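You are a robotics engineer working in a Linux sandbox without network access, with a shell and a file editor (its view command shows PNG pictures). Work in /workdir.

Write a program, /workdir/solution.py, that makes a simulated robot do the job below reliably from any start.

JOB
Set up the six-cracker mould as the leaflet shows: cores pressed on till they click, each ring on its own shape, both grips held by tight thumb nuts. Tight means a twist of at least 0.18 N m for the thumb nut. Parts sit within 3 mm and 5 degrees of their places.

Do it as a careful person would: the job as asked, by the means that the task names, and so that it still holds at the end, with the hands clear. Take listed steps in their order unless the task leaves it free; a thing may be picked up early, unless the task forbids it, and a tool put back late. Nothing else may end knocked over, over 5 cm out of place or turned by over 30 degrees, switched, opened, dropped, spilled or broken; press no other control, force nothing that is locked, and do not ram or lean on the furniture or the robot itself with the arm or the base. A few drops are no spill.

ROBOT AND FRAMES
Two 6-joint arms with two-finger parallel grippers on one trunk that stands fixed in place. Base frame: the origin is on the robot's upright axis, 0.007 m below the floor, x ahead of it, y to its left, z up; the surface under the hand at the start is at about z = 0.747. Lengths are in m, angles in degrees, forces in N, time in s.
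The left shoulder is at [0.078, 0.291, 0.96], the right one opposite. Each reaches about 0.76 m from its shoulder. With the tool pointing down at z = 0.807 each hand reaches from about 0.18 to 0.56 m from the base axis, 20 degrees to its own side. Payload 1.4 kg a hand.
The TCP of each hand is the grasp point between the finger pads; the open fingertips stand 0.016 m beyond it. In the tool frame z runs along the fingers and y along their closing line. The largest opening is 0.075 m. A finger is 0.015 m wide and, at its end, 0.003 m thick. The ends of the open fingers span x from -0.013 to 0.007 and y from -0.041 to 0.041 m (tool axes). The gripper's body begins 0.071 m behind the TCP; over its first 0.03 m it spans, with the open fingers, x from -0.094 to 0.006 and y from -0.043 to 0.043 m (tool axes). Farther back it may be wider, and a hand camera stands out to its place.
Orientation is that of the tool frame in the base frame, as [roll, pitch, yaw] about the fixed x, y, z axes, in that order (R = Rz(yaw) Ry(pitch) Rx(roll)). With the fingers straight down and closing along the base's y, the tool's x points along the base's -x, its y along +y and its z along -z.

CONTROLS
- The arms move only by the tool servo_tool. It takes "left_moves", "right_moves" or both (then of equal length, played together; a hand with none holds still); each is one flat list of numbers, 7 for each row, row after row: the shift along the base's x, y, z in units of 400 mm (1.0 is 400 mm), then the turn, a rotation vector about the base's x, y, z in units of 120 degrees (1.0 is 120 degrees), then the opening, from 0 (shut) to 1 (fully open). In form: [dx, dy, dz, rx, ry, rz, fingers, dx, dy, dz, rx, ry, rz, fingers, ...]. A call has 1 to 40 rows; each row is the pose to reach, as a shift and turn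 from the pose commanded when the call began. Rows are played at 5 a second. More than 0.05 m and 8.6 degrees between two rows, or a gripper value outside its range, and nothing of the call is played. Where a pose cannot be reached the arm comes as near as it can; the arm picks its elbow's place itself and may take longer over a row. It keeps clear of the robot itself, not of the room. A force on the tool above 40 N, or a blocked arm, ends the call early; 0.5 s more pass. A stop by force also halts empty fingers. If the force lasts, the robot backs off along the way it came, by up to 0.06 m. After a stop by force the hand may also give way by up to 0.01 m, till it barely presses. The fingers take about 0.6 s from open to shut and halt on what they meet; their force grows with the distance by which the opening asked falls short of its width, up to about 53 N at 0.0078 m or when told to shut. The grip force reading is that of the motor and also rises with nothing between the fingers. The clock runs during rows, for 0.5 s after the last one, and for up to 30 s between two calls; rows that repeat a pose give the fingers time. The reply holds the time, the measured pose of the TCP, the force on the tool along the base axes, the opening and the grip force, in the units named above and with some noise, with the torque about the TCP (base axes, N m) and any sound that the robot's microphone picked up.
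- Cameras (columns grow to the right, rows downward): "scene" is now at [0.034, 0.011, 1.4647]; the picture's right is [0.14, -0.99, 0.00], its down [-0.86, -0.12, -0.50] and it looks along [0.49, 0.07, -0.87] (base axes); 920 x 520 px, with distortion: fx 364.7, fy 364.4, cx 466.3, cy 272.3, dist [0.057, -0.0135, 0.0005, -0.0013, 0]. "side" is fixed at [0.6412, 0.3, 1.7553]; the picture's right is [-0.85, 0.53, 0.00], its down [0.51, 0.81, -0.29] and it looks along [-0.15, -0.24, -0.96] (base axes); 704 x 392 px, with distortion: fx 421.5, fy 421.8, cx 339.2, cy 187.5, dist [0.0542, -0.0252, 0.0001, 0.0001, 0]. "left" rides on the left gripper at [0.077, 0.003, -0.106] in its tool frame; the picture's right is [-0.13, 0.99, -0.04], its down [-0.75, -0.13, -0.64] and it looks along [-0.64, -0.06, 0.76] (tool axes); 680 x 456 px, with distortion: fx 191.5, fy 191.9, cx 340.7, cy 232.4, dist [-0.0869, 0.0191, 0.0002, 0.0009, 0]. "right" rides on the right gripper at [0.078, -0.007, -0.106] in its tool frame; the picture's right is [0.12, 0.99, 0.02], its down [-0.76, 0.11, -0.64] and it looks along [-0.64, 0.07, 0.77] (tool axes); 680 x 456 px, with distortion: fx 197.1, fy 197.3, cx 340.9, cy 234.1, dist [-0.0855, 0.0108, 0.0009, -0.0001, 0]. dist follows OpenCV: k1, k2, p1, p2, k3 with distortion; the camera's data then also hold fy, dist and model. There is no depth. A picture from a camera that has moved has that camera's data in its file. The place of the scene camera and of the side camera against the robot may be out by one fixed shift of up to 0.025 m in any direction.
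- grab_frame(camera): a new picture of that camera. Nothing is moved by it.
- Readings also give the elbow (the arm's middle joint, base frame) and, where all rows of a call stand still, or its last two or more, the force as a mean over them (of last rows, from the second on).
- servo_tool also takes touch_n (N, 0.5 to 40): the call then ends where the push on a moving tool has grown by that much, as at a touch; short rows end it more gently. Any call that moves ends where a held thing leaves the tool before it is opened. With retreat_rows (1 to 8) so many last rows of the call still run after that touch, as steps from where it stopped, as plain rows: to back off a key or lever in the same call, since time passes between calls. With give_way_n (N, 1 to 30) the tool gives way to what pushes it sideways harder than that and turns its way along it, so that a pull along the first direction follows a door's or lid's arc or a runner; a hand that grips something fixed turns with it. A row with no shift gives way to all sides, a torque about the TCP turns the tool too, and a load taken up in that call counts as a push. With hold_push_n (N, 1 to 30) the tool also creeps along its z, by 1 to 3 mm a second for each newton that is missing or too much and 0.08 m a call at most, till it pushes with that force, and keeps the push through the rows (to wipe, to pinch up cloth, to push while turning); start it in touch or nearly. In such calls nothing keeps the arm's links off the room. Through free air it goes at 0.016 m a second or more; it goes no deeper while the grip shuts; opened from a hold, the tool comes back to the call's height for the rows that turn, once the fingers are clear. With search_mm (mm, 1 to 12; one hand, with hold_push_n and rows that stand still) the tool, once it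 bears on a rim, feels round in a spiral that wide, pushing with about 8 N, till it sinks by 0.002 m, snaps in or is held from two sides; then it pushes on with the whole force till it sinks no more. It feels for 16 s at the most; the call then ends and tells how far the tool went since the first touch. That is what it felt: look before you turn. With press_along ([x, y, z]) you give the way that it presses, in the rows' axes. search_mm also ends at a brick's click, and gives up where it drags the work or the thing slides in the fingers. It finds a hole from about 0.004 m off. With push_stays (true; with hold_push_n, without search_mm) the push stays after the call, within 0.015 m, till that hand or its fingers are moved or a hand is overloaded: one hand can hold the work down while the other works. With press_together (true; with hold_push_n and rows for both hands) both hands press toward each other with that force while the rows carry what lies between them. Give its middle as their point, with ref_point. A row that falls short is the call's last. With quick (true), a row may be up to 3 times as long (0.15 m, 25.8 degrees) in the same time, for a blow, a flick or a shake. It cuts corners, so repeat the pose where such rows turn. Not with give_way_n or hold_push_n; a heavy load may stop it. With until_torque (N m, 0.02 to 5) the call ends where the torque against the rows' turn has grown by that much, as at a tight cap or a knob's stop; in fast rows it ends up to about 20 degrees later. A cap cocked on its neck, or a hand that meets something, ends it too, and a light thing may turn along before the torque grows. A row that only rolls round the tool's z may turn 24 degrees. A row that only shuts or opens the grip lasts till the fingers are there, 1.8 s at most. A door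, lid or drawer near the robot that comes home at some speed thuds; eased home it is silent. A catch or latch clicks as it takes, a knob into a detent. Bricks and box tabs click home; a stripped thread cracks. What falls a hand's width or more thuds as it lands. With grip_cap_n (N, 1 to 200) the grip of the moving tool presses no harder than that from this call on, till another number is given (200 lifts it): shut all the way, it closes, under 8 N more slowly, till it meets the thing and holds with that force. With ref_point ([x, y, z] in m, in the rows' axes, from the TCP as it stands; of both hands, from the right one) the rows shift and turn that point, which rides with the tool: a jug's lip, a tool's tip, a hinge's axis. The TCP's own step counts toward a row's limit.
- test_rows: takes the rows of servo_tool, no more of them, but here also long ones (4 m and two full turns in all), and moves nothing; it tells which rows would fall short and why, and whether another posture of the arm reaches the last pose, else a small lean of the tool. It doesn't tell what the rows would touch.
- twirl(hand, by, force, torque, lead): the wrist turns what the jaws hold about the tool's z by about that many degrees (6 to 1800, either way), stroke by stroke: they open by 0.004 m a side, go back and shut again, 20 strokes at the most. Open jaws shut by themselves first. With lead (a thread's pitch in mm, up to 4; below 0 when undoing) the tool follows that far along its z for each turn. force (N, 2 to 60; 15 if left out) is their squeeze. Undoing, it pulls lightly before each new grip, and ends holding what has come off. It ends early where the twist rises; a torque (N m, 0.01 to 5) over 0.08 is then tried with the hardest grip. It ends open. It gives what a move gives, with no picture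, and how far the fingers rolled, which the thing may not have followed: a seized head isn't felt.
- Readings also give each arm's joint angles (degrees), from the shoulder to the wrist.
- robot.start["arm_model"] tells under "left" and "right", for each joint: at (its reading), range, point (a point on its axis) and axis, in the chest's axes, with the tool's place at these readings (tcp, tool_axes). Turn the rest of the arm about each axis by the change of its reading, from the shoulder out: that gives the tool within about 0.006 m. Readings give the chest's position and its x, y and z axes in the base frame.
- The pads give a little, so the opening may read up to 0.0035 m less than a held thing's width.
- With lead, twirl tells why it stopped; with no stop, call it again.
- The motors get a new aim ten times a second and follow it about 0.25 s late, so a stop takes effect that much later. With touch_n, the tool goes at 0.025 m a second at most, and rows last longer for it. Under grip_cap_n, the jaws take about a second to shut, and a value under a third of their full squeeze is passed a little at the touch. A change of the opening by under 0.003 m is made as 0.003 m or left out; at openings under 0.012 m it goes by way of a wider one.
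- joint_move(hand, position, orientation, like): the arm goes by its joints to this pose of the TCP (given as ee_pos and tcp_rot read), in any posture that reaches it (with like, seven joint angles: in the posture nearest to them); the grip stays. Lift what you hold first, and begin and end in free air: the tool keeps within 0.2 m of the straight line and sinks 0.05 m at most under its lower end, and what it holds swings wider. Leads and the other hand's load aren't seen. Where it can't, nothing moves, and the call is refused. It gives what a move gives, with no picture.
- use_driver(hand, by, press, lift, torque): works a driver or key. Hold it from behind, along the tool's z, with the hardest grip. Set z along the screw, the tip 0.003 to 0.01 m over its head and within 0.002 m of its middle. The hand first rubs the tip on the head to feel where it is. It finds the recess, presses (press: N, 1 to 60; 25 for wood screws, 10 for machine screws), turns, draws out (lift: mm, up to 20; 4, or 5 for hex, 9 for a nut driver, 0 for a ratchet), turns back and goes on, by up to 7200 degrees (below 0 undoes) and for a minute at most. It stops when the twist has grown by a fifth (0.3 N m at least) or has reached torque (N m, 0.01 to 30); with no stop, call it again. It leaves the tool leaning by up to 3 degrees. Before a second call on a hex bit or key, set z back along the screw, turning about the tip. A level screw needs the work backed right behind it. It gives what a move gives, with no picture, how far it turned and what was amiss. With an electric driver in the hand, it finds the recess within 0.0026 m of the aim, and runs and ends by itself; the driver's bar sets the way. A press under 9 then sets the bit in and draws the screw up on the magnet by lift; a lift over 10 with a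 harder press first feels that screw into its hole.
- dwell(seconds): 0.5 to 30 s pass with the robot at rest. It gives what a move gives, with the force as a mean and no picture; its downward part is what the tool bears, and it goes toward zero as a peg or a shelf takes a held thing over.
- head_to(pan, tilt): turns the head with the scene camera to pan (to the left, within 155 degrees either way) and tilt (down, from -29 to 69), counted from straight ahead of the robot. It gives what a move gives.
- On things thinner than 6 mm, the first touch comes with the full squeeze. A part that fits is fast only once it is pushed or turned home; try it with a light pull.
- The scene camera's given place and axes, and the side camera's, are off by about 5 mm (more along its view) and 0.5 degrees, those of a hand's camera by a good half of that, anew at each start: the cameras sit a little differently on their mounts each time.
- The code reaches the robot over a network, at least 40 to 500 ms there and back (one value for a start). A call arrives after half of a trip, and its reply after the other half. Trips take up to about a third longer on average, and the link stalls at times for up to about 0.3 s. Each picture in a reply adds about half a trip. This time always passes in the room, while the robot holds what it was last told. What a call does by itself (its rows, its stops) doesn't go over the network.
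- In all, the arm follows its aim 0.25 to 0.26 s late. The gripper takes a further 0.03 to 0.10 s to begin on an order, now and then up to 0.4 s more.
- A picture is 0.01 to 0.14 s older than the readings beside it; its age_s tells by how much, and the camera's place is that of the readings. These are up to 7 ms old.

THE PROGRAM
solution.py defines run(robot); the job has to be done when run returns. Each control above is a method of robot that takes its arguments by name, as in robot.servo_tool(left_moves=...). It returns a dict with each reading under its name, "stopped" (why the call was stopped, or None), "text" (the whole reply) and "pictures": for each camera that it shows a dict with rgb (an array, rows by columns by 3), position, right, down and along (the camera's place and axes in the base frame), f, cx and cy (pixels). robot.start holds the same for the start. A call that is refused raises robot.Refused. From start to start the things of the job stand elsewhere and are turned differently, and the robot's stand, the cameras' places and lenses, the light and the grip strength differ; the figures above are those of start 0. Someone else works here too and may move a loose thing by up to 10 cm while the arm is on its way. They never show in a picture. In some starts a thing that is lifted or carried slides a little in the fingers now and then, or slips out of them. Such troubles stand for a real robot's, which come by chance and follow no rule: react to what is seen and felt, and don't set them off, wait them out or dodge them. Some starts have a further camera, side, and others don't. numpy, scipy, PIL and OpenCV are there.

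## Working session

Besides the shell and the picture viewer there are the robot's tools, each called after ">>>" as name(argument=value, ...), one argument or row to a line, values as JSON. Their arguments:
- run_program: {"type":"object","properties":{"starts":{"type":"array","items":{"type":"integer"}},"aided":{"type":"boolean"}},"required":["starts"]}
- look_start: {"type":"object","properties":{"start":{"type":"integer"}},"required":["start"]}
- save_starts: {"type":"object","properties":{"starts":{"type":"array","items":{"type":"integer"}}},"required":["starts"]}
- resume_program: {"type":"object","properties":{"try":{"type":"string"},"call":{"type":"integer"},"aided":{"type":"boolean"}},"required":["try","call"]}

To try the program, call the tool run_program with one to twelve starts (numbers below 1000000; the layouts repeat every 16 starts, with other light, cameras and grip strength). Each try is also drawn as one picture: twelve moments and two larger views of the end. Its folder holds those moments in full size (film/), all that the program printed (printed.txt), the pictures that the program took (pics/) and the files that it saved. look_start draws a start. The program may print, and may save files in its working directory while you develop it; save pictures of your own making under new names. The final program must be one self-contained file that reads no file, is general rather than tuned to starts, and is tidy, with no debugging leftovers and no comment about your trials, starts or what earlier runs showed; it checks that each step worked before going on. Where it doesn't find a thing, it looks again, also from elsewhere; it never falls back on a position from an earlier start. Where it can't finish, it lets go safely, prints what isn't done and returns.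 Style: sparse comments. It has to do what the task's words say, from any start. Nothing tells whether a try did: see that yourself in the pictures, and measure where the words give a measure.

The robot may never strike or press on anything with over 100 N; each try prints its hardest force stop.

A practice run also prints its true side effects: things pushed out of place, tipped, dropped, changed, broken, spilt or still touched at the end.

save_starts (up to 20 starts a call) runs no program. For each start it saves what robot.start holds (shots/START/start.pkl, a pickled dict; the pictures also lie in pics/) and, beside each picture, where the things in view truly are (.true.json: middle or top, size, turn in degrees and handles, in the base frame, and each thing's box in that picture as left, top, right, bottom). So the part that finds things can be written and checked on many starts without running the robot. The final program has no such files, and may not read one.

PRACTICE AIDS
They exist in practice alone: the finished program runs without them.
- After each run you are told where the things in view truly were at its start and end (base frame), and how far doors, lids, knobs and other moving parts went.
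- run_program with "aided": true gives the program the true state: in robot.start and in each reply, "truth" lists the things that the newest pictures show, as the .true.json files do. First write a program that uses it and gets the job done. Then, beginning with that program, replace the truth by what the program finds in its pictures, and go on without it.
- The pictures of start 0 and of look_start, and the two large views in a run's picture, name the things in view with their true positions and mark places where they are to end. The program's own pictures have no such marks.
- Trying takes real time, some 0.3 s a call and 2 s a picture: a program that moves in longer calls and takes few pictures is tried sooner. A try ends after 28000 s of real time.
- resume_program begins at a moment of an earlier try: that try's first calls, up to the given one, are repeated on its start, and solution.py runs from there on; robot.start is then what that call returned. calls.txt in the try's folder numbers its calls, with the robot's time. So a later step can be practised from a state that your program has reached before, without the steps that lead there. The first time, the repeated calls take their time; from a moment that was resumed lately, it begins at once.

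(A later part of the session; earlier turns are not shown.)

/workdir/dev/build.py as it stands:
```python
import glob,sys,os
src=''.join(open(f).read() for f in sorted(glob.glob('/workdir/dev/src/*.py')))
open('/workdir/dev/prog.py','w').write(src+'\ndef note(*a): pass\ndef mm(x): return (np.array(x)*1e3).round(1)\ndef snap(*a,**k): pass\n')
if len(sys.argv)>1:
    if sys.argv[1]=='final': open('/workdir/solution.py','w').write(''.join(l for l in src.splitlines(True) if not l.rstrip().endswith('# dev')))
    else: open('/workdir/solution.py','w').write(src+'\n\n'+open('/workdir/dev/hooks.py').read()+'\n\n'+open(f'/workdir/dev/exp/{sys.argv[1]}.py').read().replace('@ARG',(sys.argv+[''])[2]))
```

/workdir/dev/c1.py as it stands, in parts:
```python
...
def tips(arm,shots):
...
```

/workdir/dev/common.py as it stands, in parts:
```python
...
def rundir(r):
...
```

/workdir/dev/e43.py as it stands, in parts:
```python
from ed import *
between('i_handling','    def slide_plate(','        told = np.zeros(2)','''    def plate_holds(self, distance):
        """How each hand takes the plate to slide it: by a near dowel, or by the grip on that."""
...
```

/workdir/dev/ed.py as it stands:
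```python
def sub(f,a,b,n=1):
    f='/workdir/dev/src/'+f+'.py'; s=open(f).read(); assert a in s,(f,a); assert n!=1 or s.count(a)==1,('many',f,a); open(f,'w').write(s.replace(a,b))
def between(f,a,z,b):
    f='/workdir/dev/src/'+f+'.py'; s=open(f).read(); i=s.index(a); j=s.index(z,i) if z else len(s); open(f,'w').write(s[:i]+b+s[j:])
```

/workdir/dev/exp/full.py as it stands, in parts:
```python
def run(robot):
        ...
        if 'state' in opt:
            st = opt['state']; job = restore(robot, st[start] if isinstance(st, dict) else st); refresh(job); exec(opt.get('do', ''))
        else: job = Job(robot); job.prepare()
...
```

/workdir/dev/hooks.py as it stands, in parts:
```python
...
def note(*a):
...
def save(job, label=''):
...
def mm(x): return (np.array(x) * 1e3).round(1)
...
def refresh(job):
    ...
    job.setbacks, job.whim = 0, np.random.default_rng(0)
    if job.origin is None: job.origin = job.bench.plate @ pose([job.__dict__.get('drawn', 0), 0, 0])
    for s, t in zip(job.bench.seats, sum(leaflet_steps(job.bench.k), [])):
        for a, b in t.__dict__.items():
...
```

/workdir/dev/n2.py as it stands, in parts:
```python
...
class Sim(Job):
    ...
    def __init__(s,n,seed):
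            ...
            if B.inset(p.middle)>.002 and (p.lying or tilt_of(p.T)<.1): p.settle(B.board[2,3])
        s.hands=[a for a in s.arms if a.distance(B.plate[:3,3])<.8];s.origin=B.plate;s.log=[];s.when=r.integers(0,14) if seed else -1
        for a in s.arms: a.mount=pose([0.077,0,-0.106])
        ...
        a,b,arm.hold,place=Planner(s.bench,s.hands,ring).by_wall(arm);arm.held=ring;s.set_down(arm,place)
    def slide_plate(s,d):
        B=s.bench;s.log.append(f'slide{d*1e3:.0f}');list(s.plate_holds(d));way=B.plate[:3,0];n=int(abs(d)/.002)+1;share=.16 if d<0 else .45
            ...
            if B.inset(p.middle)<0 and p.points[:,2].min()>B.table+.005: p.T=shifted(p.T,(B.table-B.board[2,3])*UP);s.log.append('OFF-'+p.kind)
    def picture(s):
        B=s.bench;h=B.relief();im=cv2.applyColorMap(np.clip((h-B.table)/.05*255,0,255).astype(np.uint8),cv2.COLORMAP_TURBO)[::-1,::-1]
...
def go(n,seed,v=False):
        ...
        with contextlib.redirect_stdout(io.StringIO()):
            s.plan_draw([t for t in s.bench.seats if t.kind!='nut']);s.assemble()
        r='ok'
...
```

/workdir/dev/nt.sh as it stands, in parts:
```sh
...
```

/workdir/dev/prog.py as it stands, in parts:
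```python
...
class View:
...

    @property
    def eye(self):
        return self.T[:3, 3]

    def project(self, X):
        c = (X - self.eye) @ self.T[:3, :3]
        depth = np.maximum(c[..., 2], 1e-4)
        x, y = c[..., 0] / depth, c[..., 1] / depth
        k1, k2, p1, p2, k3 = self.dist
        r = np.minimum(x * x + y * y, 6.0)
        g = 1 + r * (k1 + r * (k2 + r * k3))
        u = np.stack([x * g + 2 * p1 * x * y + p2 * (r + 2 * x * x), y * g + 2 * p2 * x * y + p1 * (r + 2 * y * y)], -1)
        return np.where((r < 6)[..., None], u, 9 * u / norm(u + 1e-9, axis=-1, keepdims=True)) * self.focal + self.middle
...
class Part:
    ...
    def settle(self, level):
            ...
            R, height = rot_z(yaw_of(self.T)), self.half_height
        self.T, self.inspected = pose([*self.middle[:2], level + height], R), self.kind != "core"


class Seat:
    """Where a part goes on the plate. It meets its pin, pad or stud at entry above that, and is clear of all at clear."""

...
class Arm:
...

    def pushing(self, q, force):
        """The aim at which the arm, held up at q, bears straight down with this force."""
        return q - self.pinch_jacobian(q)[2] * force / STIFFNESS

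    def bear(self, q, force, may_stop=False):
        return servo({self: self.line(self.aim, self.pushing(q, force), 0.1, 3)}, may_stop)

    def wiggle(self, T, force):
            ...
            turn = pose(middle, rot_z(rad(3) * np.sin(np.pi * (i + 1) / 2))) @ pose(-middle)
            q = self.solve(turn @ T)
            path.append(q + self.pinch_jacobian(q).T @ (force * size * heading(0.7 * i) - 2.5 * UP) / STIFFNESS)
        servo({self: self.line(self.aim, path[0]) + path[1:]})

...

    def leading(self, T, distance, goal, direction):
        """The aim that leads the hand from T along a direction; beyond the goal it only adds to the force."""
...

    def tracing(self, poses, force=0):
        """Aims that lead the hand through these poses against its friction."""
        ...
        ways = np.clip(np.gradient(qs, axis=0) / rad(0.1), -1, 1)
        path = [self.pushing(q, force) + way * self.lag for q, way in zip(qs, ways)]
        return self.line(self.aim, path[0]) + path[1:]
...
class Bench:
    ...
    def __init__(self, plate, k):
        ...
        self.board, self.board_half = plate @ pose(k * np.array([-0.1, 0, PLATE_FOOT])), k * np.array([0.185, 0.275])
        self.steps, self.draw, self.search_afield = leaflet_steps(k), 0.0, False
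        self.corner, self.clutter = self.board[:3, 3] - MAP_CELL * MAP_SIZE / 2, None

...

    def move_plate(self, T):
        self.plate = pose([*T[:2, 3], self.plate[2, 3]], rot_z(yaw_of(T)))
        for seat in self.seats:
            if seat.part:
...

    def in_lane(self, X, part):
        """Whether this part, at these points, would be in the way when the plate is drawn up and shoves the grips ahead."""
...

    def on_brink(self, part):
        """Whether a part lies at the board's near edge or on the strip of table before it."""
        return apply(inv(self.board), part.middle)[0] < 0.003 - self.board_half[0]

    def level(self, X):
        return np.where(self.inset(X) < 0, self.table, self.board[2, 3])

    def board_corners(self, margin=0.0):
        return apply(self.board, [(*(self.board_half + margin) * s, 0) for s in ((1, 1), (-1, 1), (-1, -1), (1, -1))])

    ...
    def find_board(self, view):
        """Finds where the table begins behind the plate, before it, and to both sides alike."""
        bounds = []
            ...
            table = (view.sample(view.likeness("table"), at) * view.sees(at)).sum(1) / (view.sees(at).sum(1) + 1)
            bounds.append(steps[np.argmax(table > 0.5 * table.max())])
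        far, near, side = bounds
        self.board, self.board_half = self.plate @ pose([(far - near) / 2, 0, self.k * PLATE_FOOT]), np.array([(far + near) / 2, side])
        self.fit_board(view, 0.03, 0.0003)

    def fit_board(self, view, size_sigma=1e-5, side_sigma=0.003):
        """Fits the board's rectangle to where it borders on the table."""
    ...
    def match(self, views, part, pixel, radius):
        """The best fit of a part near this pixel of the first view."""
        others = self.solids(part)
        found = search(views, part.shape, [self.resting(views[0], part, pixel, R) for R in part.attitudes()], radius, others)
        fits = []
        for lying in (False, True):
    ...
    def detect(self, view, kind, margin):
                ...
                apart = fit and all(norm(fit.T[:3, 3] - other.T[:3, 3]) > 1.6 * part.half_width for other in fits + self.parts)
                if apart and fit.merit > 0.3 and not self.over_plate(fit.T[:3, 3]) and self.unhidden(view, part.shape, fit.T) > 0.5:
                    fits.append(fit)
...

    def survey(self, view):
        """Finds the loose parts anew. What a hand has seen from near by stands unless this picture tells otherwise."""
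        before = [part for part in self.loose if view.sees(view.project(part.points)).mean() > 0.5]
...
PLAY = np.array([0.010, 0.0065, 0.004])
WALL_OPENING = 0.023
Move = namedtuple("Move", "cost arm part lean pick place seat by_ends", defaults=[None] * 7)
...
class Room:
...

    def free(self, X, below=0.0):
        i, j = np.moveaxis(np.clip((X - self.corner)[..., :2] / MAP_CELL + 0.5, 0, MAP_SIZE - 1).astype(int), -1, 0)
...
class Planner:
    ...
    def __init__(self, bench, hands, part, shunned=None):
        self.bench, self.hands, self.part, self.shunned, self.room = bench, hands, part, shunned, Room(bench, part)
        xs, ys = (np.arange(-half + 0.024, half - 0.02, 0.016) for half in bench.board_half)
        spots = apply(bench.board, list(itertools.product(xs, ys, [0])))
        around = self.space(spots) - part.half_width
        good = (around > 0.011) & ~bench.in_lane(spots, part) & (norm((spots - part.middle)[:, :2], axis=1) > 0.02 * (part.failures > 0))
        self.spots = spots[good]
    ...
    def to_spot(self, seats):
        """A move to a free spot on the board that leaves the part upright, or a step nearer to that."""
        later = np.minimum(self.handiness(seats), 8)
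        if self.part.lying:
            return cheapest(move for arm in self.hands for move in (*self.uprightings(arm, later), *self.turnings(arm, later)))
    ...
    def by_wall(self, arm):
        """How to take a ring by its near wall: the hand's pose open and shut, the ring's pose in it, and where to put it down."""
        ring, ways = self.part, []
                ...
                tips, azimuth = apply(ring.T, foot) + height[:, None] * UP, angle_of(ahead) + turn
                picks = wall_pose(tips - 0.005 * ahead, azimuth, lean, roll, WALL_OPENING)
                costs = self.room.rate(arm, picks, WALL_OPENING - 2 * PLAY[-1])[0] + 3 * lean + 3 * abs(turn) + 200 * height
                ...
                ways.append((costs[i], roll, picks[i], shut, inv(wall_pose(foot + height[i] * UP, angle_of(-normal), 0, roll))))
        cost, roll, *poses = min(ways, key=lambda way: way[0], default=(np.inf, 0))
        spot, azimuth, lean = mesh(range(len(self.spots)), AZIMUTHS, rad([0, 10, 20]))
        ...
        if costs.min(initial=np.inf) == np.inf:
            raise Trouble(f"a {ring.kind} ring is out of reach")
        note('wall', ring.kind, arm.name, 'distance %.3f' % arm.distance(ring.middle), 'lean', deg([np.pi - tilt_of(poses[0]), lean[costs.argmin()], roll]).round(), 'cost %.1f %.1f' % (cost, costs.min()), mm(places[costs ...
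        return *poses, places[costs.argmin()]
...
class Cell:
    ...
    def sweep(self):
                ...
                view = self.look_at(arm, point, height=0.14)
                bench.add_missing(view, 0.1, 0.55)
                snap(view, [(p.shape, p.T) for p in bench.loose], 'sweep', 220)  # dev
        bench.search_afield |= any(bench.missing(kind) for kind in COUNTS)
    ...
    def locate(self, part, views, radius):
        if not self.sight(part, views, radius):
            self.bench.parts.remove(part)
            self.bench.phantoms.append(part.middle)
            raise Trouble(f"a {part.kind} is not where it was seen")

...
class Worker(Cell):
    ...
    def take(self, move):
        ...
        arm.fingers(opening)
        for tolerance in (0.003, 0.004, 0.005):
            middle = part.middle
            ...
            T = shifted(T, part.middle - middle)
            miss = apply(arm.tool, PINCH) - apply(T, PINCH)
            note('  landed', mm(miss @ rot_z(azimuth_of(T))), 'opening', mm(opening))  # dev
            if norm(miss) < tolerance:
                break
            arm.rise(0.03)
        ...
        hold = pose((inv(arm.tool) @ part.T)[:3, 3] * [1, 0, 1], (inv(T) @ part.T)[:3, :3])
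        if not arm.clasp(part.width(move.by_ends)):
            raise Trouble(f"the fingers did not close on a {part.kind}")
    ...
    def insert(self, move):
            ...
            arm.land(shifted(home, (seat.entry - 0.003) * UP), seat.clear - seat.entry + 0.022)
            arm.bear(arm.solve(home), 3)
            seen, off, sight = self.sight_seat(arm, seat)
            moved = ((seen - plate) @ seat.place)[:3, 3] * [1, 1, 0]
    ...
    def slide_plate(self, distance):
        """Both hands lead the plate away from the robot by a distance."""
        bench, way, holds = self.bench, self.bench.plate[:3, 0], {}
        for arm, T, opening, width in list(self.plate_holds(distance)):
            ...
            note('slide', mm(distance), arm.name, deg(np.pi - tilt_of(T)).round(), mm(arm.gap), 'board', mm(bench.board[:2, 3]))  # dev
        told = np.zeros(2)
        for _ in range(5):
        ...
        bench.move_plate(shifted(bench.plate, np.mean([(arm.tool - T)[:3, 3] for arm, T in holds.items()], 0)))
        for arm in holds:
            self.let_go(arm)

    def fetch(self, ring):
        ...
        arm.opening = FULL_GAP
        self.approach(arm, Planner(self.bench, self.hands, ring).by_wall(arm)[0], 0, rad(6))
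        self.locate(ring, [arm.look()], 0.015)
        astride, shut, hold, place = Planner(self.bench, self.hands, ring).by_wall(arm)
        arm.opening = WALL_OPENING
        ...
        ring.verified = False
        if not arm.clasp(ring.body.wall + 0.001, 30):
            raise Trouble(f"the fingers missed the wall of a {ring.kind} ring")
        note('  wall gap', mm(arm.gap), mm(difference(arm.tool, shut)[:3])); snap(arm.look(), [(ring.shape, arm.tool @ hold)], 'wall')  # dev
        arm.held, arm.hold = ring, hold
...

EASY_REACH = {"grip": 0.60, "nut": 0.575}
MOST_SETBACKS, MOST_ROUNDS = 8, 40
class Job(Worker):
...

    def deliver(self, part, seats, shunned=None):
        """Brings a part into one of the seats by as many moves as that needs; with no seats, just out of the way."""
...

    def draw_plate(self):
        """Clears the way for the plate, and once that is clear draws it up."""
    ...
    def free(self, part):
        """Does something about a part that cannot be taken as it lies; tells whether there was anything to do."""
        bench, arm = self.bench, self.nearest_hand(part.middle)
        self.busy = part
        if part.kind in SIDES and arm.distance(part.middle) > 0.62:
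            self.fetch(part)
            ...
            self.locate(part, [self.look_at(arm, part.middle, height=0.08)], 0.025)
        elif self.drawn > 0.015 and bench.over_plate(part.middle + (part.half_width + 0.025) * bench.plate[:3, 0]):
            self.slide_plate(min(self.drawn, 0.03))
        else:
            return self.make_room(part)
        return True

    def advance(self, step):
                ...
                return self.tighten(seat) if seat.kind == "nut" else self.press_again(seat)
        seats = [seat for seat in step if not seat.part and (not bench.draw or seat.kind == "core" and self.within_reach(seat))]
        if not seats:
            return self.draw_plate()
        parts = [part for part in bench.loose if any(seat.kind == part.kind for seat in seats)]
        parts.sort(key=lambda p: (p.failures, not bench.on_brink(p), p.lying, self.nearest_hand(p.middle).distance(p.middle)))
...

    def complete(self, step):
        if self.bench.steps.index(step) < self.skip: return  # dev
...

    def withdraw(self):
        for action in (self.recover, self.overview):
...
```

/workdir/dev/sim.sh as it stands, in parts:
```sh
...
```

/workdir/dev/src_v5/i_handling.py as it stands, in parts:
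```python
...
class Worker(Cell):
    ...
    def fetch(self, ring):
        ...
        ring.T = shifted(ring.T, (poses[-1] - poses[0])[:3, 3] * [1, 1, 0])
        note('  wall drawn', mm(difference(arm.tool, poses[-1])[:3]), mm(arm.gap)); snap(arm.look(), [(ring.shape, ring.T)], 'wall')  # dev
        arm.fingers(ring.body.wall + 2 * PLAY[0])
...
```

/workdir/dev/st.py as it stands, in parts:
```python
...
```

```bash
cd /workdir/dev && cat > e40.py <<'E'
from ed import *
import re,glob
# arm
sub('d_arm','''    def pushing(self, q, force):
        """The aim at which the arm, held up at q, bears straight down with this force."""
        return q - self.pinch_jacobian(q)[2] * force / STIFFNESS

    def bear(self, q, force, may_stop=False):
        return servo({self: self.line(self.aim, self.pushing(q, force), 0.1, 3)}, may_stop)
''','''    def pushing(self, q, force):
        """The aim at which the arm, held up at q, pushes with this force."""
        return q + force @ self.pinch_jacobian(q) / STIFFNESS

    def bear(self, q, force, speed=0.1, may_stop=False):
        return servo({self: self.line(self.aim, self.pushing(q, -force * UP), speed, 3)}, may_stop)
''')
sub('d_arm','''            q = self.solve(turn @ T)
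            path.append(q + self.pinch_jacobian(q).T @ (force * size * heading(0.7 * i) - 2.5 * UP) / STIFFNESS)
''','''            path.append(self.pushing(self.solve(turn @ T), force * size * heading(0.7 * i) - 2.5 * UP))
''')
between('d_arm','    def leading(','    def tracing(','')
sub('d_arm','self.pushing(q, force) + way','self.pushing(q, -force * UP) + way')
# parts
sub('c_parts','''        self.T, self.inspected = pose([*self.middle[:2], level + height], R), self.kind != "core"
''','''        self.T, self.inspected = pose([*self.middle[:2], level + height], R), self.kind != "core"

    def __str__(self):
        return self.kind + " ring" * (self.kind in SIDES)
''')
# bench
sub('f_bench','''        self.steps, self.draw, self.search_afield = leaflet_steps(k), 0.0, False
''','''        self.home, self.strip, self.steps, self.search_afield = self.board, 0.0, leaflet_steps(k), False
''')
sub('f_bench','''    def move_plate(self, T):
        self.plate = pose([*T[:2, 3], self.plate[2, 3]], rot_z(yaw_of(T)))
''','''    @property
    def drawn(self):
        return -(inv(self.home) @ self.board)[0, 3]

    def move_plate(self, T):
        """Over more than a nudge, the board and what lies on it go along with the plate."""
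        before, self.plate = self.plate, pose([*T[:2, 3], self.plate[2, 3]], rot_z(yaw_of(T)))
        if norm((self.plate - before)[:3, 3]) > 0.015:
            for part in self.loose:
                part.T, part.verified = self.plate @ inv(before) @ part.T if self.inset(part.middle) > 0 else part.T, False
            self.board = self.plate @ inv(before) @ self.board
''')
between('f_bench','    def in_lane(','    def level(','''    def on_brink(self, part):
        """Whether a part lies on the strip of table before the board, at the board's near edge, or may roll there."""
        return apply(inv(self.board), part.middle)[0] + self.board_half[0] < (0.045 if part.lying else 0.008)

    def on_top(self, point):
        """Whether a point is over the board or the table, and not over the plate or the floor."""
        return not self.over_plate(point) and (self.inset(point) > -0.005 or apply(inv(self.home), point)[0] > -self.board_half[0] - self.strip)

''')
sub('f_bench','''            bounds.append(steps[np.argmax(table > 0.5 * table.max())])
        far, near, side = bounds
''','''            bounds.append(steps[table > 0.5 * table.max()][[0, -1]])
        (far, _), (near, edge), (side, _) = bounds
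''')
sub('f_bench','''        self.fit_board(view, 0.03, 0.0003)
''','''        self.fit_board(view, 0.03, 0.0003)
        self.home, self.strip = self.board, edge - near + 0.005
''')
sub('f_bench','"""Finds where the table begins behind the plate, before it, and to both sides alike."""','"""Finds where the table shows behind the plate, before it, and to both sides alike."""')
sub('f_bench','not self.over_plate(fit.T[:3, 3]) and self.unhidden','self.on_top(fit.T[:3, 3]) and self.unhidden')
sub('f_bench','''        others = self.solids(part)
        found = search(views, part.shape, [self.resting(views[0], part, pixel, R) for R in part.attitudes()], radius, others)
''','''        others, height_known = self.solids(part), part.verified and part.inspected
        poses = [pose(part.middle, R) if height_known else self.resting(views[0], part, pixel, R) for R in part.attitudes()]
        found = search(views, part.shape, poses, radius, others)
''')
sub('f_bench','''    def survey(self, view):
''','''    def dismiss(self, part):
        self.parts.remove(part)
        self.phantoms.append(part.middle)

    def weed(self, view):
        """Dismisses what the head took for a part, if it does not show in this picture from near by."""
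        for part in self.loose:
            if not part.verified and norm(part.middle - view.eye) < 0.3 and view.sees(view.project(part.points)).all():
                fit = self.match([view], part, view.project(part.middle), 0.015)
                if not fit or fit.merit < 0.3:
                    note('  weeded', part, mm(part.middle), fit and fit.merit)  # dev
                    self.dismiss(part)

    def survey(self, view):
''')
sub('g_plan' if 0 else 'h_cell','''            self.bench.parts.remove(part)
            self.bench.phantoms.append(part.middle)
''','''            self.bench.dismiss(part)
''')
sub('h_cell','''                bench.add_missing(view, 0.1, 0.55)
''','''                bench.weed(view)
                bench.add_missing(view, 0.1, 0.55)
''')
# plan
sub('g_plan','WALL_OPENING = 0.023','WALL_OPENINGS = (0.023, 0.018, 0.014, 0.010, 0.006)')
sub('g_plan','''        xs, ys = (np.arange(-half + 0.024, half - 0.02, 0.016) for half in bench.board_half)
''','''        xs, ys = (np.arange(margin - half, half - 0.02, 0.016) for half, margin in zip(bench.board_half, (0.06, 0.024)))
''')
sub('g_plan',' & ~bench.in_lane(spots, part)','')
sub('g_plan','''        later = np.minimum(self.handiness(seats), 8)
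''','''        later = np.minimum(self.handiness(seats), np.inf if seats and self.part.upright else 8)
''')
sub('g_plan','''"""How to take a ring by its near wall: the hand's pose open and shut, the ring's pose in it, and where to put it down."""''',
 '''"""How to take a ring by its near wall: the hand's poses while it closes, the ring's pose in it, and where to put it down."""''')
between('g_plan','                picks = wall_pose(tips - 0.005','        cost, roll, *poses','''                picks = wall_pose(tips - 0.005 * ahead, azimuth, lean, roll, WALL_OPENINGS[0])
                costs = self.room.rate(arm, picks, WALL_OPENINGS[0] - 2 * PLAY[-1])[0] + 3 * lean + 3 * abs(turn) + 200 * height
                costs[arm.spare(shifted(picks, 0.007 * ahead - 0.004 * UP)) < 0] += 10
                i = (costs + 0.3 * ring.failures * self.whim.random(costs.shape)).argmin()
                closing = [wall_pose(tips[i] + 0.002 * ahead - 0.004 * UP, azimuth[i], lean[i], roll, gap) for gap in WALL_OPENINGS]
                ways.append((costs[i], roll, [picks[i], *closing], inv(wall_pose(foot + height[i] * UP, angle_of(-normal), 0, roll))))
''')
sub('g_plan','tilt_of(poses[0])','tilt_of(poses[0][0])')
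# handling
sub('i_handling','for tolerance in (0.003, 0.004, 0.005):','for tolerance in np.array([0.004, 0.005, 0.006]) + 0.002 * (self.bench.inset(part.middle) < 0):')
sub('i_handling','''            miss = apply(arm.tool, PINCH) - apply(T, PINCH)
            note('  landed', mm(miss @ rot_z(azimuth_of(T))), 'opening', mm(opening))  # dev
            if norm(miss) < tolerance:
''','''            miss = (apply(arm.tool, PINCH) - apply(T, PINCH)) @ rot_z(azimuth_of(T))
            note('  landed', mm(miss), 'opening', mm(opening))  # dev
            if norm(miss * [1, 0.5, 1]) < tolerance:
''')
sub('i_handling','if not arm.clasp(part.width(move.by_ends)):','if not arm.clasp(part.width(move.by_ends), 20 if part.kind == "nut" else 200):')
sub('i_handling','''            arm.bear(arm.solve(home), 3)
            seen, off''','''            arm.bear(arm.solve(home), 3, 0.04)
            seen, off''')
between('i_handling','    def slide_plate(','        bench, way, holds','''    def slide_board(self, distance):
        """Both hands lead the plate away from the robot by a distance. They bear down on it so that the board goes along."""
''')
between('i_handling','        told = np.zeros(2)','        for arm in holds:\n            self.let_go','''        gone = np.zeros(3)
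        for pull in np.sign(distance) * np.array([7, 10, 13]):
            steps = np.linspace(gone @ way, distance, int(abs(distance - gone @ way) / 0.004) + 2)
            paths = {arm: [arm.pushing(arm.solve(shifted(T, s * way)), pull * way - 7 * UP) for s in steps] for arm, T in holds.items()}
            servo({arm: [*np.linspace(arm.aim, path[0], 6), *path[1:]] for arm, path in paths.items()})
            gone = np.mean([(arm.tool - T)[:3, 3] for arm, T in holds.items()], 0)
            note('  gone', mm(gone), [self.robot.last[a.name + '_contact_force'] for a in holds])  # dev
            if (distance - gone @ way) * np.sign(distance) < 0.01:
                break
        servo({arm: np.linspace(arm.aim, arm.q, 7) for arm in holds})
        bench.move_plate(shifted(bench.plate, 0.95 * gone))
''')
sub('i_handling','by_wall(arm)[0], 0, rad(6))','by_wall(arm)[0][0], 0, rad(6))')
between('i_handling','        astride, shut, hold, place =','        if not arm.clasp(ring.body.wall','''        poses, hold, place = Planner(self.bench, self.hands, ring).by_wall(arm)
        arm.opening, ring.verified = WALL_OPENINGS[0], False
        self.approach(arm, poses[0], 0, rad(3.5))
        arm.land(poses[0], 0.025)
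        note('  at wall', mm(difference(arm.tool, poses[0])[:3])); snap(arm.look(), [(ring.shape, ring.T)], 'wall')  # dev
        for i, arm.opening in enumerate(WALL_OPENINGS):
            servo({arm: arm.tracing(poses[i:i + 2], 0.5)})
            note('  closing', mm(arm.gap), mm(difference(arm.tool, poses[i + 1])[:3]), self.robot.last[arm.name + '_contact_force']); snap(arm.look(), [(ring.shape, ring.T)], 'wall')  # dev
''')
sub('i_handling','difference(arm.tool, shut)','difference(arm.tool, poses[-1])')
sub('i_handling','a {ring.kind} ring','a {ring}')
sub('g_plan','a {ring.kind} ring','a {ring}')
for f in ('h_cell','i_handling','j_job'):
    p=f'/workdir/dev/src/{f}.py';s=open(p).read();s=re.sub(r'a \{(move\.)?part\.kind\}',r'a {\1part}',s);open(p,'w').write(s)
# job
between('j_job','EASY_REACH','    def deliver(','''EASY_REACH, LONGEST_DRAW = {"core": 0.595, "nut": 0.56, **dict.fromkeys(SIDES, 0.63)}, 0.135
MOST_SETBACKS, MOST_ROUNDS = 8, 40


class Job(Worker):
    """Decides what to do next."""

    busy = None

    def wanted_draw(self):
        """How far the board has to be drawn up to bring the seats and the rings within easy reach."""
        bench = self.bench
        places = [(seat.kind, apply(bench.plate, seat.place[:3, 3])) for seat in bench.seats if seat.small]
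        places += [(part.kind, part.middle) for part in bench.loose if part.kind in SIDES]
        for draw in np.arange(0, LONGEST_DRAW, 0.005):
            if all(min(arm.distance(X - draw * bench.plate[:3, 0]) for arm in self.hands) < EASY_REACH[kind] for kind, X in places):
                return draw
        return LONGEST_DRAW

''')
between('j_job','    def draw_plate(','    def free(','''    def draw_board(self, draw):
        """Secures a part that might fall off the table; once there is none, draws the board up."""
        bench = self.bench
        parts = sorted((part for part in bench.loose if bench.on_brink(part)), key=lambda p: (p.failures, bench.inset(p.middle)))
        parts = [part for part in parts if part.failures < (3 if bench.inset(part.middle) > 0 else 8)]
        if not any(self.deliver(part, []) for part in parts) and not any(map(self.make_room, parts)):
            self.slide_board(bench.drawn - draw)

''')
between('j_job','        elif self.drawn > 0.015','        else:\n            return self.make_room','')
sub('j_job','''        bench, arm = self.bench, self.nearest_hand(part.middle)
        self.busy = part
''','''        arm, self.busy = self.nearest_hand(part.middle), part
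''')
between('j_job','        seats = [seat for seat in step if not seat.part and','        parts = [part for part in bench.loose if any(','''        seats = [seat for seat in step if not seat.part]
''')
between('j_job','    def complete(','    def withdraw(','''    def work(self, until, action, argument):
        """Looks the bench over and does one more thing, until the goal is met."""
        for _ in range(MOST_ROUNDS):
            if until():
                return
            self.attempt(self.survey)
            save(self, ' '.join(str(int(sum(s.done for s in st))) for st in self.bench.steps))  # dev
            if self.attempt(action, argument):
                self.setbacks = 0
        raise Trouble("the work makes no headway")

    def put_back(self):
        self.survey()
        if self.bench.drawn > 0.025:
            self.slide_board(self.bench.drawn - 0.005)
            self.survey()
        note('drawn at end', mm(self.bench.drawn))  # dev
        if self.bench.drawn > 0.035:
            raise Trouble("the board is not back in its place")

    def prepare(self):
        self.insist(self.get_bearings)
        self.attempt(self.sweep)

    def assemble(self):
        bench, draw = self.bench, self.wanted_draw()
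        note('k %.3f draw %.3f' % (bench.k, draw), 'board', mm(bench.board_half), 'strip', mm(bench.strip))  # dev
        if bench.drawn > 0.02: draw = 0  # dev
        if len(self.hands) > 1:
            self.work(lambda: bench.drawn > draw - 0.028, self.draw_board, draw)
        for step in bench.steps:
            if bench.steps.index(step) < self.skip: continue  # dev
            self.work(lambda: all(seat.finished for seat in step), self.advance, step)
        self.insist(self.put_back)

''')
E
python3 e40.py && python3 - <<'E'
s=open('/workdir/dev/n2.py').read()
i=s.index('    def slide_plate');j=s.index('    def picture')
s=s[:i]+'''    def slide_board(s,d):
        B=s.bench;s.log.append(f'slide{d*1e3:.0f}')
        for a,T,*_ in s.plate_holds(d): a.solve(shifted(T,d*B.plate[:3,0]))
        s.log+=['BRINK-'+p.kind for p in B.loose if B.on_brink(p)]
        B.move_plate(shifted(B.plate,.93*d*B.plate[:3,0]));B.move_plate(shifted(B.plate,.05*d*B.plate[:3,0]))
        for p in B.loose:
            if B.inset(p.middle)<0: p.settle(B.table)
'''+s[j:]
s=s.replace("s.origin=B.plate;","B.home,B.strip=B.board,.04;").replace("s.plan_draw([t for t in s.bench.seats if t.kind!='nut']);","")
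open('/workdir/dev/n2.py','w').write(s)
s=open('/workdir/dev/hooks.py').read()
s=s.replace("    if job.origin is None: job.origin = job.bench.plate @ pose([job.__dict__.get('drawn', 0), 0, 0])\n","    job.bench.__dict__.setdefault('home', job.bench.board); job.bench.__dict__.setdefault('strip', 0.04)\n")
open('/workdir/dev/hooks.py','w').write(s)
E
cd /workdir; python3 dev/build.py full "{}"; python3 dev/n1b.py 34_64 34_65 34_67 34_68 34_71 34_72 34_73 34_74 34_77 34_78 34_79; time bash dev/sim.sh "164 165 134 167 168 137 106 171 172 173 174 143 112 177 178 179" "1 2"; cat /tmp/sim.txt
```

```text
34_64 164 L 0 {} [165.1 286.8]
34_65 165 L 1 {} [187.3 283.9]
34_67 167 L 3 {} [174.9 303.8]
34_68 168 L 4 {} [166.7 277.2]
34_71 171 L 7 {} [176.3 298.1]
34_72 172 L 8 {} [166.2 301.5]
34_73 173 L 9 {} [187.4 305.2]
34_74 174 L 10 {} [177.8 290.5]
34_77 177 L 13 {} [165.8 282.5]
34_78 178 L 14 {} [171.7 308.3]
34_79 179 L 15 {} [184.4 317.3]
                                                                            ~~^^^^^^^^^^^^^^^^^^^^^^^^^^^^^^^^^^^
    ^^^^^^^^^^^^^^^^^^
    a,b,arm.hold,place=Planner(s.bench,s.hands,ring).by_wall(arm);arm.held=ring;s.set_down(arm,place)
    s.assemble()
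    st.MOST_SETBACKS=3;v=[int(a[1:]) for a in sys.argv[1:] if a[0]=='v'];S=[go(*map(int,a.split(':')),v and v[0]) for a in sys.argv[1:] if ':' in a]
    ~~~~~~~~~~^^
  File "/workdir/dev/n2.py", line 61, in fetch
  File "/workdir/dev/n2.py", line 77, in go
  File "/workdir/dev/n2.py", line 84, in <module>
  File "prog", line 2125, in free
  File "prog", line 2142, in advance
  File "prog", line 2152, in attempt
  File "prog", line 2177, in work
  File "prog", line 2202, in assemble
Traceback (most recent call last):
ValueError: not enough values to unpack (expected 4, got 3)
106:1 ok 6s  ce5 c2 slide-110 c2 N0@35 t25/126 t15/154 slide97
112:1 ok 8s  c2 c2 n2 c5 c4 c2 slide-115 c3 y2 t15/154 t40/126 slide102
134:1 ok 7s  c5 c3 c7! c2 c3 c4 t15/154 t15/154
137:1 ok 7s  n2 c4 c3 c3 c3 slide-135 c2 c2 c2 c2 t15/154 t30/112 slide121
137:2 ok 9s  n2 c3 ce5 slide-135 c3 c4 c2 c2 c4 c5 c2 c2 t15/154 t30/112 slide121
143:1 ok 6s  c2 ce5 c2 slide-125 c4 p2 t15/154 t40/126 slide111
143:2 ok 7s  c3 c3 c3 c2 ce6 slide-125 c4 c2 p2 t15/154 t40/126 slide111
164:1 ok 7s  c4 c4 c3 c5 c2 y3 t25/154 t15/154
165:1 ok 7s  c3 c2 c2 slide-125 c6 c2 t25/126 N1@40 t15/154 slide111
165:2 ok 7s  c3 ce5 c2 slide-125 c3 c2 t25/126 N1@40 t15/154 slide111
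167:1 ok 10s  c4 c5 slide-55 BRINK-core c2 ce5 c2 c2 t15/154 t35/140 slide46
167:2 ok 6s  ce6 c2 c3 slide-55 c2 t15/154 t35/140 slide46
168:1 ok 8s  c2 ce5 c2 c3 c2 c2 t25/154 t15/154
171:1 ok 10s  c3 ce5 ce5 c2 slide-75 c3 c2 c2 gr2 g2 N0@35 t25/140 t15/154 slide65
171:2 ok 8s  c2 ce5 c2 slide-75 c3 c2 g5! N0@35 t25/140 t15/154 slide65
172:1 FAIL no part for the far left core can be had 7s 4 ce6 c2 n2 c2 slide-135 ce13! c2 c5 c2 c2
173:1 ok 5s  ce5 slide-100 c2 t15/154 N1@35 t15/154 slide88
173:2 ok 6s  c2 c3 c3 slide-100 c6 c2 t15/154 N1@35 t15/154 slide88
174:1 ok 11s  c2 n2 c3 c5 c5 c2 slide-115 c2 c2 c2 y3 t30/126 t15/154 slide102
177:1 ok 8s  ce6 ce6 ce5 ce6 c5 slide-60 c3 c2 c3 c2 c2 y3 t15/154 t15/154 slide51
177:2 ok 5s  c3 c4 c3 c2 slide-60 y3 t15/154 t15/154 slide51
179:1 ok 8s  c3 c4! c2 slide-135 c3 c2 N0@35 t30/154 t15/154 slide121
179:2 ok 10s  c3 c2 slide-135 c2 c2 ce5 c2 c2 N0@35 t30/154 t15/154 slide121
real	1m59.021s
user	2m53.842s
sys	0m2.943s
```

```bash
cd /workdir; sed -i 's/a,b,arm.hold,place=/a,arm.hold,place=/' dev/n2.py; cat runs/034_*/notes.txt runs/033_*/notes.txt | grep -E 'MOVE [0-9]* nut.*nut|peck [0-9]* nut' | awk '/MOVE/{if(l)print l,c; split($0,a,"[(,]"); l=a[3]; c=0} /peck/{c++} END{print l,c}' | sort -n | tr '\n' ';'; echo; python3 dev/n2.py 167:1 v200 | grep -B1 -A12 '^k ' | cut -c1-150; python3 dev/n2.py 178:1 174:2 172:2
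```

```text
 5 3; 15 3; 15 5; 20 1; 20 1; 20 1; 20 2; 20 2; 20 2; 20 2; 20 5; 25 0; 25 0; 25 0; 25 1; 25 2; 25 3; 25 4; 30 1; 30 2; 30 2;
167:1 ok 9s  c4 c5 slide-55 BRINK-core c2 ce5 c2 c2 t15/154 t35/140 slide46
k 0.924 draw 0.055 board [174.9 303.8] strip 40.0
MOVE 1 core [320.8 144.9 753.9] tilt 90 cost inf False
MOVE 1 core [ 374.8 -102.   762.3] tilt 90 cost 3.6 ('right', -25, 33, 'None', [490.0, -124.9, 774.9], 15, 50)
MOVE 2 core [320.8 144.9 753.9] tilt 90 cost inf False
MOVE 2 core [357.6  45.6 762.3] tilt 90 cost 5.3 ('right', 15, -263, 'None', [416.7, -21.0, 771.4], 29, 14)
MOVE 3 core [320.8 144.9 753.9] tilt 90 cost inf False
MOVE 4 core [320.8 144.9 753.9] tilt 90 cost inf False
MOVE 4 core [ 359.7 -143.4  766. ] tilt 0 cost 0.0 ('left', 20, -59, 'near left core', [498.4, 119.7, 797.2], -22, 20)
MOVE 5 core [320.8 144.9 753.9] tilt 90 cost inf False
MOVE 5 core [333.1  12.4 766. ] tilt 0 cost 0.0 ('left', 20, -45, 'far left core', [571.7, 129.1, 797.2], -22, 20)
MOVE 6 core [320.8 144.9 753.9] tilt 90 cost inf False
MOVE 6 core [ 444.3 -131.2  766. ] tilt 0 cost 0.0 ('right', 20, 30, 'near right core', [517.0, -25.2, 797.2], 37, 20)
MOVE 7 core [320.8 144.9 753.9] tilt 90 cost inf False
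178:1 ok 9s  ce5 ce5 c2 c2 c3 slide-135 ce5 c2 c2 wall695 wall769 t15/154 t35/126 slide121
174:2 ok 7s  c2 n2 c2 ce5 slide-115 ce5 c2 y3 t30/126 t15/154 slide102
172:2 FAIL no part for the far left core can be had 7s 4 ce6 n2 c2 c3 slide-135 ce10! c2 c2 c5 c2
```

```bash
cd /workdir; cat > dev/p3.py <<'E'
from n2 import *
s=Sim(int(sys.argv[1]),0);B=s.bench
p=min((p for p in B.loose if p.kind=='core'),key=lambda p:B.inset(p.middle));y=apply(inv(B.board),p.middle)[1]
for o in B.loose:
    if o is not p and o.kind=='core': B.parts.remove(o)
for gap in (0,0.003,0.008):
    out=[]
    for a in range(0,180,15):
        R=B.board[:3,:3]@rot_z(rad(a))@rot_y(np.pi/2);p.T=pose(apply(B.board,[-B.board_half[0],y,p.half_width-B.k*BOARD_THICKNESS]),R)
        p.T=shifted(p.T,-(B.inset(p.points).max()+gap)*B.board[:3,0])
        m=Planner(B,s.hands,p).to_spot([]);out.append(f'{m.cost:.0f}'+'e'*bool(m.by_ends))
    print(gap,out,flush=True)
E
python3 dev/p3.py 167 & python3 dev/p3.py 174; wait
```

```text
0 ['6', '9', 'inf', '11e', '11e', '5e', '4e', '6e', '5e', '6e', '2', '3']
0 ['5', '4', '2', '6', '7e', '5e', '4e', '4e', '4e', '3e', '4e', '4e']
0.003 ['4', '4', '7', '6e', '5e', '4e', '4e', '4e', '4e', '4e', '2', '3']
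0.003 ['4', '3', '2', '5', '8e', '4e', '4e', '3e', '4e', '3e', '4e', '4e']
0.008 ['3', '2', '2', '4', '4e', '4e', '3e', '3e', '3e', '3e', '4e', '3']
0.008 ['3', '3', '4', '3', '4', '4e', '4e', '4e', '3', '4', '2', '4']
```

```bash
cd /workdir/dev && cat > e41.py <<'E'
from ed import *
between('j_job','        parts = sorted((part for part in bench.loose if bench.on_brink','    def free(','''        ahead = [part for part in bench.loose if bench.on_brink(part) and bench.inset(part.middle) < 0]
        parts = [part for part in bench.loose if part in ahead or bench.on_brink(part) and part.failures < 3]
        parts.sort(key=lambda p: (p.failures, bench.inset(p.middle)))
        if any(self.deliver(part, []) for part in parts) or any(map(self.make_room, parts)):
            return
        if ahead:
            raise Trouble(f"a {ahead[0]} lies in the board's way")
        self.slide_board(bench.drawn - draw)

''')
E
python3 e41.py; cd /workdir; bash dev/nt.sh 34_78 'STATE|^wall' 110 | grep -B1 ^wall;  bash dev/nt.sh 34_65 'STATE|^wall' 110 | grep -B1 -m1 ^wall
```

```text
STATE 511 6 4 0 0
wall yellow left distance 0.689 lean [35. 0. -90.] cost 2.9 3.2 [570 316 762]
wall yellow left distance 0.691 lean [35. 0. -90.] cost 4.2 4.4 [570 316 762]
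--
STATE 555 6 5 0 0
wall green right distance 0.766 lean [65. 0. -90.] cost 6.2 6.5 [536 -177 762]
wall green right distance 0.756 lean [65. 0. -90.] cost 6.0 6.2 [536 -177 762]
STATE 551 6 5 0 0
wall green right distance 0.690 lean [40. 0. 90.] cost 4.1 4.5 [565 -184 762]
```

```bash
cd /workdir && sed -i "s/exec(opt.get('do', ''))/exec(opt.get('do', ''), dict(globals(), job=job, B=job.bench, only=lambda i: (job.work(lambda: all(s.finished for s in job.bench.steps[i]), job.advance, job.bench.steps[i]), 1 \/ 0)))/" dev/exp/full.py && python3 dev/build.py full "{'limit':1500,'troubles':3,'state':'034_start78/state_511.pkl','do':'job.slide_board(-0.05);only(1)'}"
```

```text
(no output)
```

>>> resume_program(
  try="034_start78",
  call=511,
  aided=true,
)

```text
start 78: the program ran to its end; ended at 898 s after 76 calls; force stops 0; side effects: none; picture: runs/036_start78/film.png
truly, at the start (base frame, m): round ring middle [0.748, 0.341, 0.747], turned 97.0 degrees; six-sided ring middle [0.592, 0.312, 0.75], turned 22.0 degrees; square ring middle [0.506, 0.322, 0.75], turned 57.0 degrees; round ring middle [0.692, -0.183, 0.75], turned -96.0 degrees; six-sided ring middle [0.577, -0.132, 0.75], turned 57.0 degrees; square ring middle [0.789, -0.125, 0.75], turned -34.0 degrees; wooden grip middle [0.506, 0.184, 0.75], turned -86.0 degrees; wooden grip middle [0.539, -0.024, 0.75], turned 89.0 degrees; mould core middle [0.438, 0.188, 0.749], turned 38.0 degrees; mould core middle [0.382, 0.163, 0.741], turned -117.0 degrees; mould core middle [0.429, 0.096, 0.753], turned 24.0 degrees; mould core middle [0.437, 0.026, 0.753], turned 149.0 degrees; mould core middle [0.472, -0.031, 0.749], turned -18.0 degrees; mould core middle [0.468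, -0.087, 0.753], turned 35.0 degrees; thumb nut middle [0.419, 0.363, 0.748], turned 128.0 degrees; thumb nut middle [0.497, -0.162, 0.748], turned -35.0 degrees
truly, at the end (base frame, m): round ring middle [0.741, 0.34, 0.761], turned 109.0 degrees; six-sided ring middle [0.472, 0.072, 0.767], turned -22.0 degrees; square ring middle [0.542, 0.161, 0.767], turned 98.0 degrees; round ring middle [0.563, 0.004, 0.767], turned -88.0 degrees; six-sided ring middle [0.553, 0.083, 0.767], turned 38.0 degrees; square ring middle [0.789, -0.121, 0.742], turned -36.0 degrees; wooden grip middle [0.394, 0.17, 0.75], turned -82.0 degrees; wooden grip middle [0.422, -0.038, 0.75], turned 98.0 degrees; mould core middle [0.482, -0.007, 0.777], turned -119.0 degrees; mould core middle [0.461, 0.15, 0.777], turned -127.0 degrees; mould core middle [0.472, 0.072, 0.777], turned 52.0 degrees; mould core middle [0.542, 0.161, 0.777], turned -166.0 degrees; mould core middle [0.552, 0.082, 0.777], turned 154.0 degrees; mould core middle [0.563, 0.004, 0.777], turned 11.0 degrees; thumb nut middle [0.357, 0.356, 0.748], turned 129.0 degrees; thumb nut middle [0.446, -0.168, 0.748], turned -34.0 degrees
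Trying again: the fingers missed the wall of a yellow ring
Trying again: a yellow ring is not where it was seen
Trying again: the fingers missed the wall of a green ring
         ~~~~~~~~~~~~~~~~~~~~~~~~~~~~~~~~~~~~~~~~~~~~~^^^^^
  File "solution.py", line 1517, in by_wall
    raise Trouble(f"a {ring} is out of reach")
<run_path>.Trouble: a green ring is out of reach
```

```bash
cd /workdir && bash dev/nt.sh 36_78 'gone|wall|closing|locate|TROUBLE|^plate' 110; python3 dev/tr.py 36_78 round,square 0 100 | cut -c1-200; python3 dev/ms.py 6 36_78:500-700:wall
```

```text
== 36_78
 gone [-49.4 -6.6 -3.9] [[7.6, 0.9, 4.0], [9.1, 1.8, 5.5]]
plate [3.7 2.5 -0. 0. -0. 20.6] 0.83
wall yellow left distance 0.689 lean [35. 0. -90.] cost 2.9 3.0 [564 302 762]
 locate yellow [0.5 3.5 -8. ] tilt 1 merit 0.28
wall yellow left distance 0.690 lean [35. 0. -90.] cost 2.9 3.1 [564 302 762]
 at wall [0.3 0.6 1.2]
 closing 23.4 [-2.5 -0.1 0.5] [-10.4, -0.3, 4.4]
 closing 18.2 [-0.3 -0.2 1.4] [-2.2, 0.0, 0.9]
 closing 14.4 [1.5 0.1 3. ] [7.7, 0.2, -0.1]
 closing 8.8 [0.5 0.9 1.6] [7.1, 1.7, -0.7]
 closing 5.5 [1.3 1.1 1.7] [8.4, 1.2, -0.9]
TROUBLE 547 the fingers missed the wall of a yellow ring [advance, free, fetch]
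plate [-0. 0. -0. 0. -0. 0.1] 0.83
 locate yellow [2.2 1.7 1.6] tilt 7 merit 0.22
TROUBLE 557 a yellow ring is not where it was seen [advance, <genexpr>, deliver, take, locate]
plate [-0. -0. -0. 0. -0. 0.3] 0.84
wall green right distance 0.766 lean [65. 0. -90.] cost 6.2 6.4 [537 -175 762]
 locate green [-12. 9.4 -6.5] tilt 2 merit 0.74
wall green right distance 0.756 lean [60. 0. -90.] cost 6.4 6.7 [537 -175 762]
 at wall [5.6 1.3 16.9]
 closing 22.9 [6.6 0.7 20.5] [-12.2, -3.6, 6.2]
 closing 17.8 [7.6 -1.2 21.5] [-10.1, -1.9, 4.3]
 closing 13.7 [7.5 0.2 21.6] [4.6, 0.8, 0.5]
 closing 9.4 [7.6 0.5 21.1] [4.0, 1.0, 0.6]
 closing 6.2 [8.2 0.7 21.4] [8.6, 1.7, -2.3]
TROUBLE 579 the fingers missed the wall of a green ring [advance, free, fetch]
plate [0.1 -0. -0. 0. -0. -0.3] 0.84
TROUBLE 587 a green ring is out of reach [advance, free, fetch, by_wall]
 self.approach(arm, Planner(self.bench, self.hands, ring).by_wall(arm)[0][0], 0, rad(6))
 File "solution.py", line 1517, in by_wall
0 rou [750 341 742] y97 t0 squ [587 164 767] y96 t0 rou [605   6 767] y-89 t0 squ [ 786 -125  747] y-34 t8
```

View /workdir/dev/t.png

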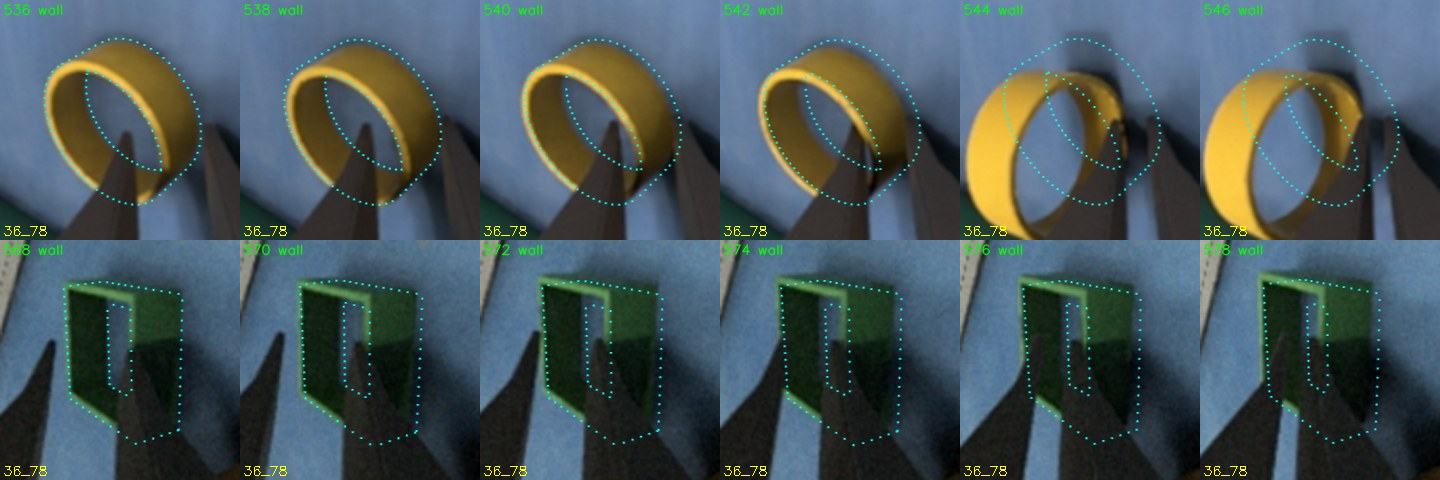

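```bash
cd /workdir; cat > dev/p4.py <<'E'
from st import *
for r,n,kind in (('36_78',531,'yellow'),('34_77',457,'yellow')):
    import glob
    n=min((int(f.split('_')[-1][:-4]) for f in glob.glob(rundir(r)+'/state_*.pkl')),key=lambda m:abs(m-n))
    job=state(r,n);B=job.bench
    ring=[p for p in B.loose if p.kind==kind][0];arm=min(job.hands,key=lambda h:h.distance(ring.middle))
    if r=='34_77': B.move_plate(shifted(B.plate,-.06*B.plate[:3,0]))
    print(mm(ring.middle),deg(tilt_of(ring.T)),mm(B.table),arm.distance(ring.middle),deg(arm.errors[:6]),mm(arm.errors[24:27]))
    ring.settle(B.table);room=Room(B,ring)
    for l in (45,50,53,55,58):
      for short in (0,.004):
        b=arm.bearing(ring.middle);T=hand_pose(ring.middle+ring.pinch-short*heading(b),b,rad(l));P=hand_points(arm,.07)
        c=room.free(apply(T,P[:,:3]),P[:,3])-P[:,4]
        print(l,short,deg(arm.spare(T)).round(1),mm(c.min()),mm(P[c.argmin()]))
E
python3 dev/p4.py
```

```text
[745.4 336.1 750.4] 1.708650636815845 733.7 0.6892955402077104 [-0.2772  0.1683  0.104  -0.3734  1.1807  5.092 ] [-2.6 -6.6  3.9]
45 0 -57.3 17.2 [-11.4 -40.1   7.    0.4   0.6]
45 0.004 -57.3 20.2 [-11.4 -40.1   7.    0.4   0.6]
50 0 4.7 17.2 [-11.4 -40.1   7.    0.4   0.6]
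50 0.004 7.1 21.0 [ -7.7 -39.   11.    0.2   0.3]
53 0 9.6 -11.8 [  77.2    2.7 -106.6   15.    11. ]
53 0.004 11.3 -11.8 [  77.2    2.7 -106.6   15.    11. ]
55 0 12.0 -18.8 [  77.2    2.7 -106.6    8.    18. ]
55 0.004 13.5 -18.8 [  77.2    2.7 -106.6    8.    18. ]
58 0 14.9 -18.8 [  77.2    2.7 -106.6    8.    18. ]
58 0.004 16.2 -18.8 [  77.2    2.7 -106.6    8.    18. ]
[693.9 -32.9 766.5] 11.474909446863373 749.2 0.681429507313196 [-0.1312  0.1709  0.0823  2.4645 -1.5854 -2.6204] [ 9.4 -5.6 -1. ]
45 0 -57.3 -5.7 [  83.8   -7.6 -108.8   15.    11. ]
45 0.004 0.4 -7.2 [  83.8   -7.6 -108.8   15.    11. ]
50 0 9.2 -12.7 [  83.8   -7.6 -108.8    8.    18. ]
50 0.004 10.9 -14.2 [  83.8   -7.6 -108.8    8.    18. ]
53 0 13.1 -12.7 [  83.8   -7.6 -108.8    8.    18. ]
53 0.004 14.4 -14.2 [  83.8   -7.6 -108.8    8.    18. ]
55 0 15.2 -18.8 [  83.8   -7.6 -108.8    8.    18. ]
55 0.004 16.4 -18.8 [  83.8   -7.6 -108.8    8.    18. ]
58 0 17.8 -18.8 [  83.8   -7.6 -108.8    8.    18. ]
58 0.004 18.9 -18.8 [  83.8   -7.6 -108.8    8.    18. ]
```

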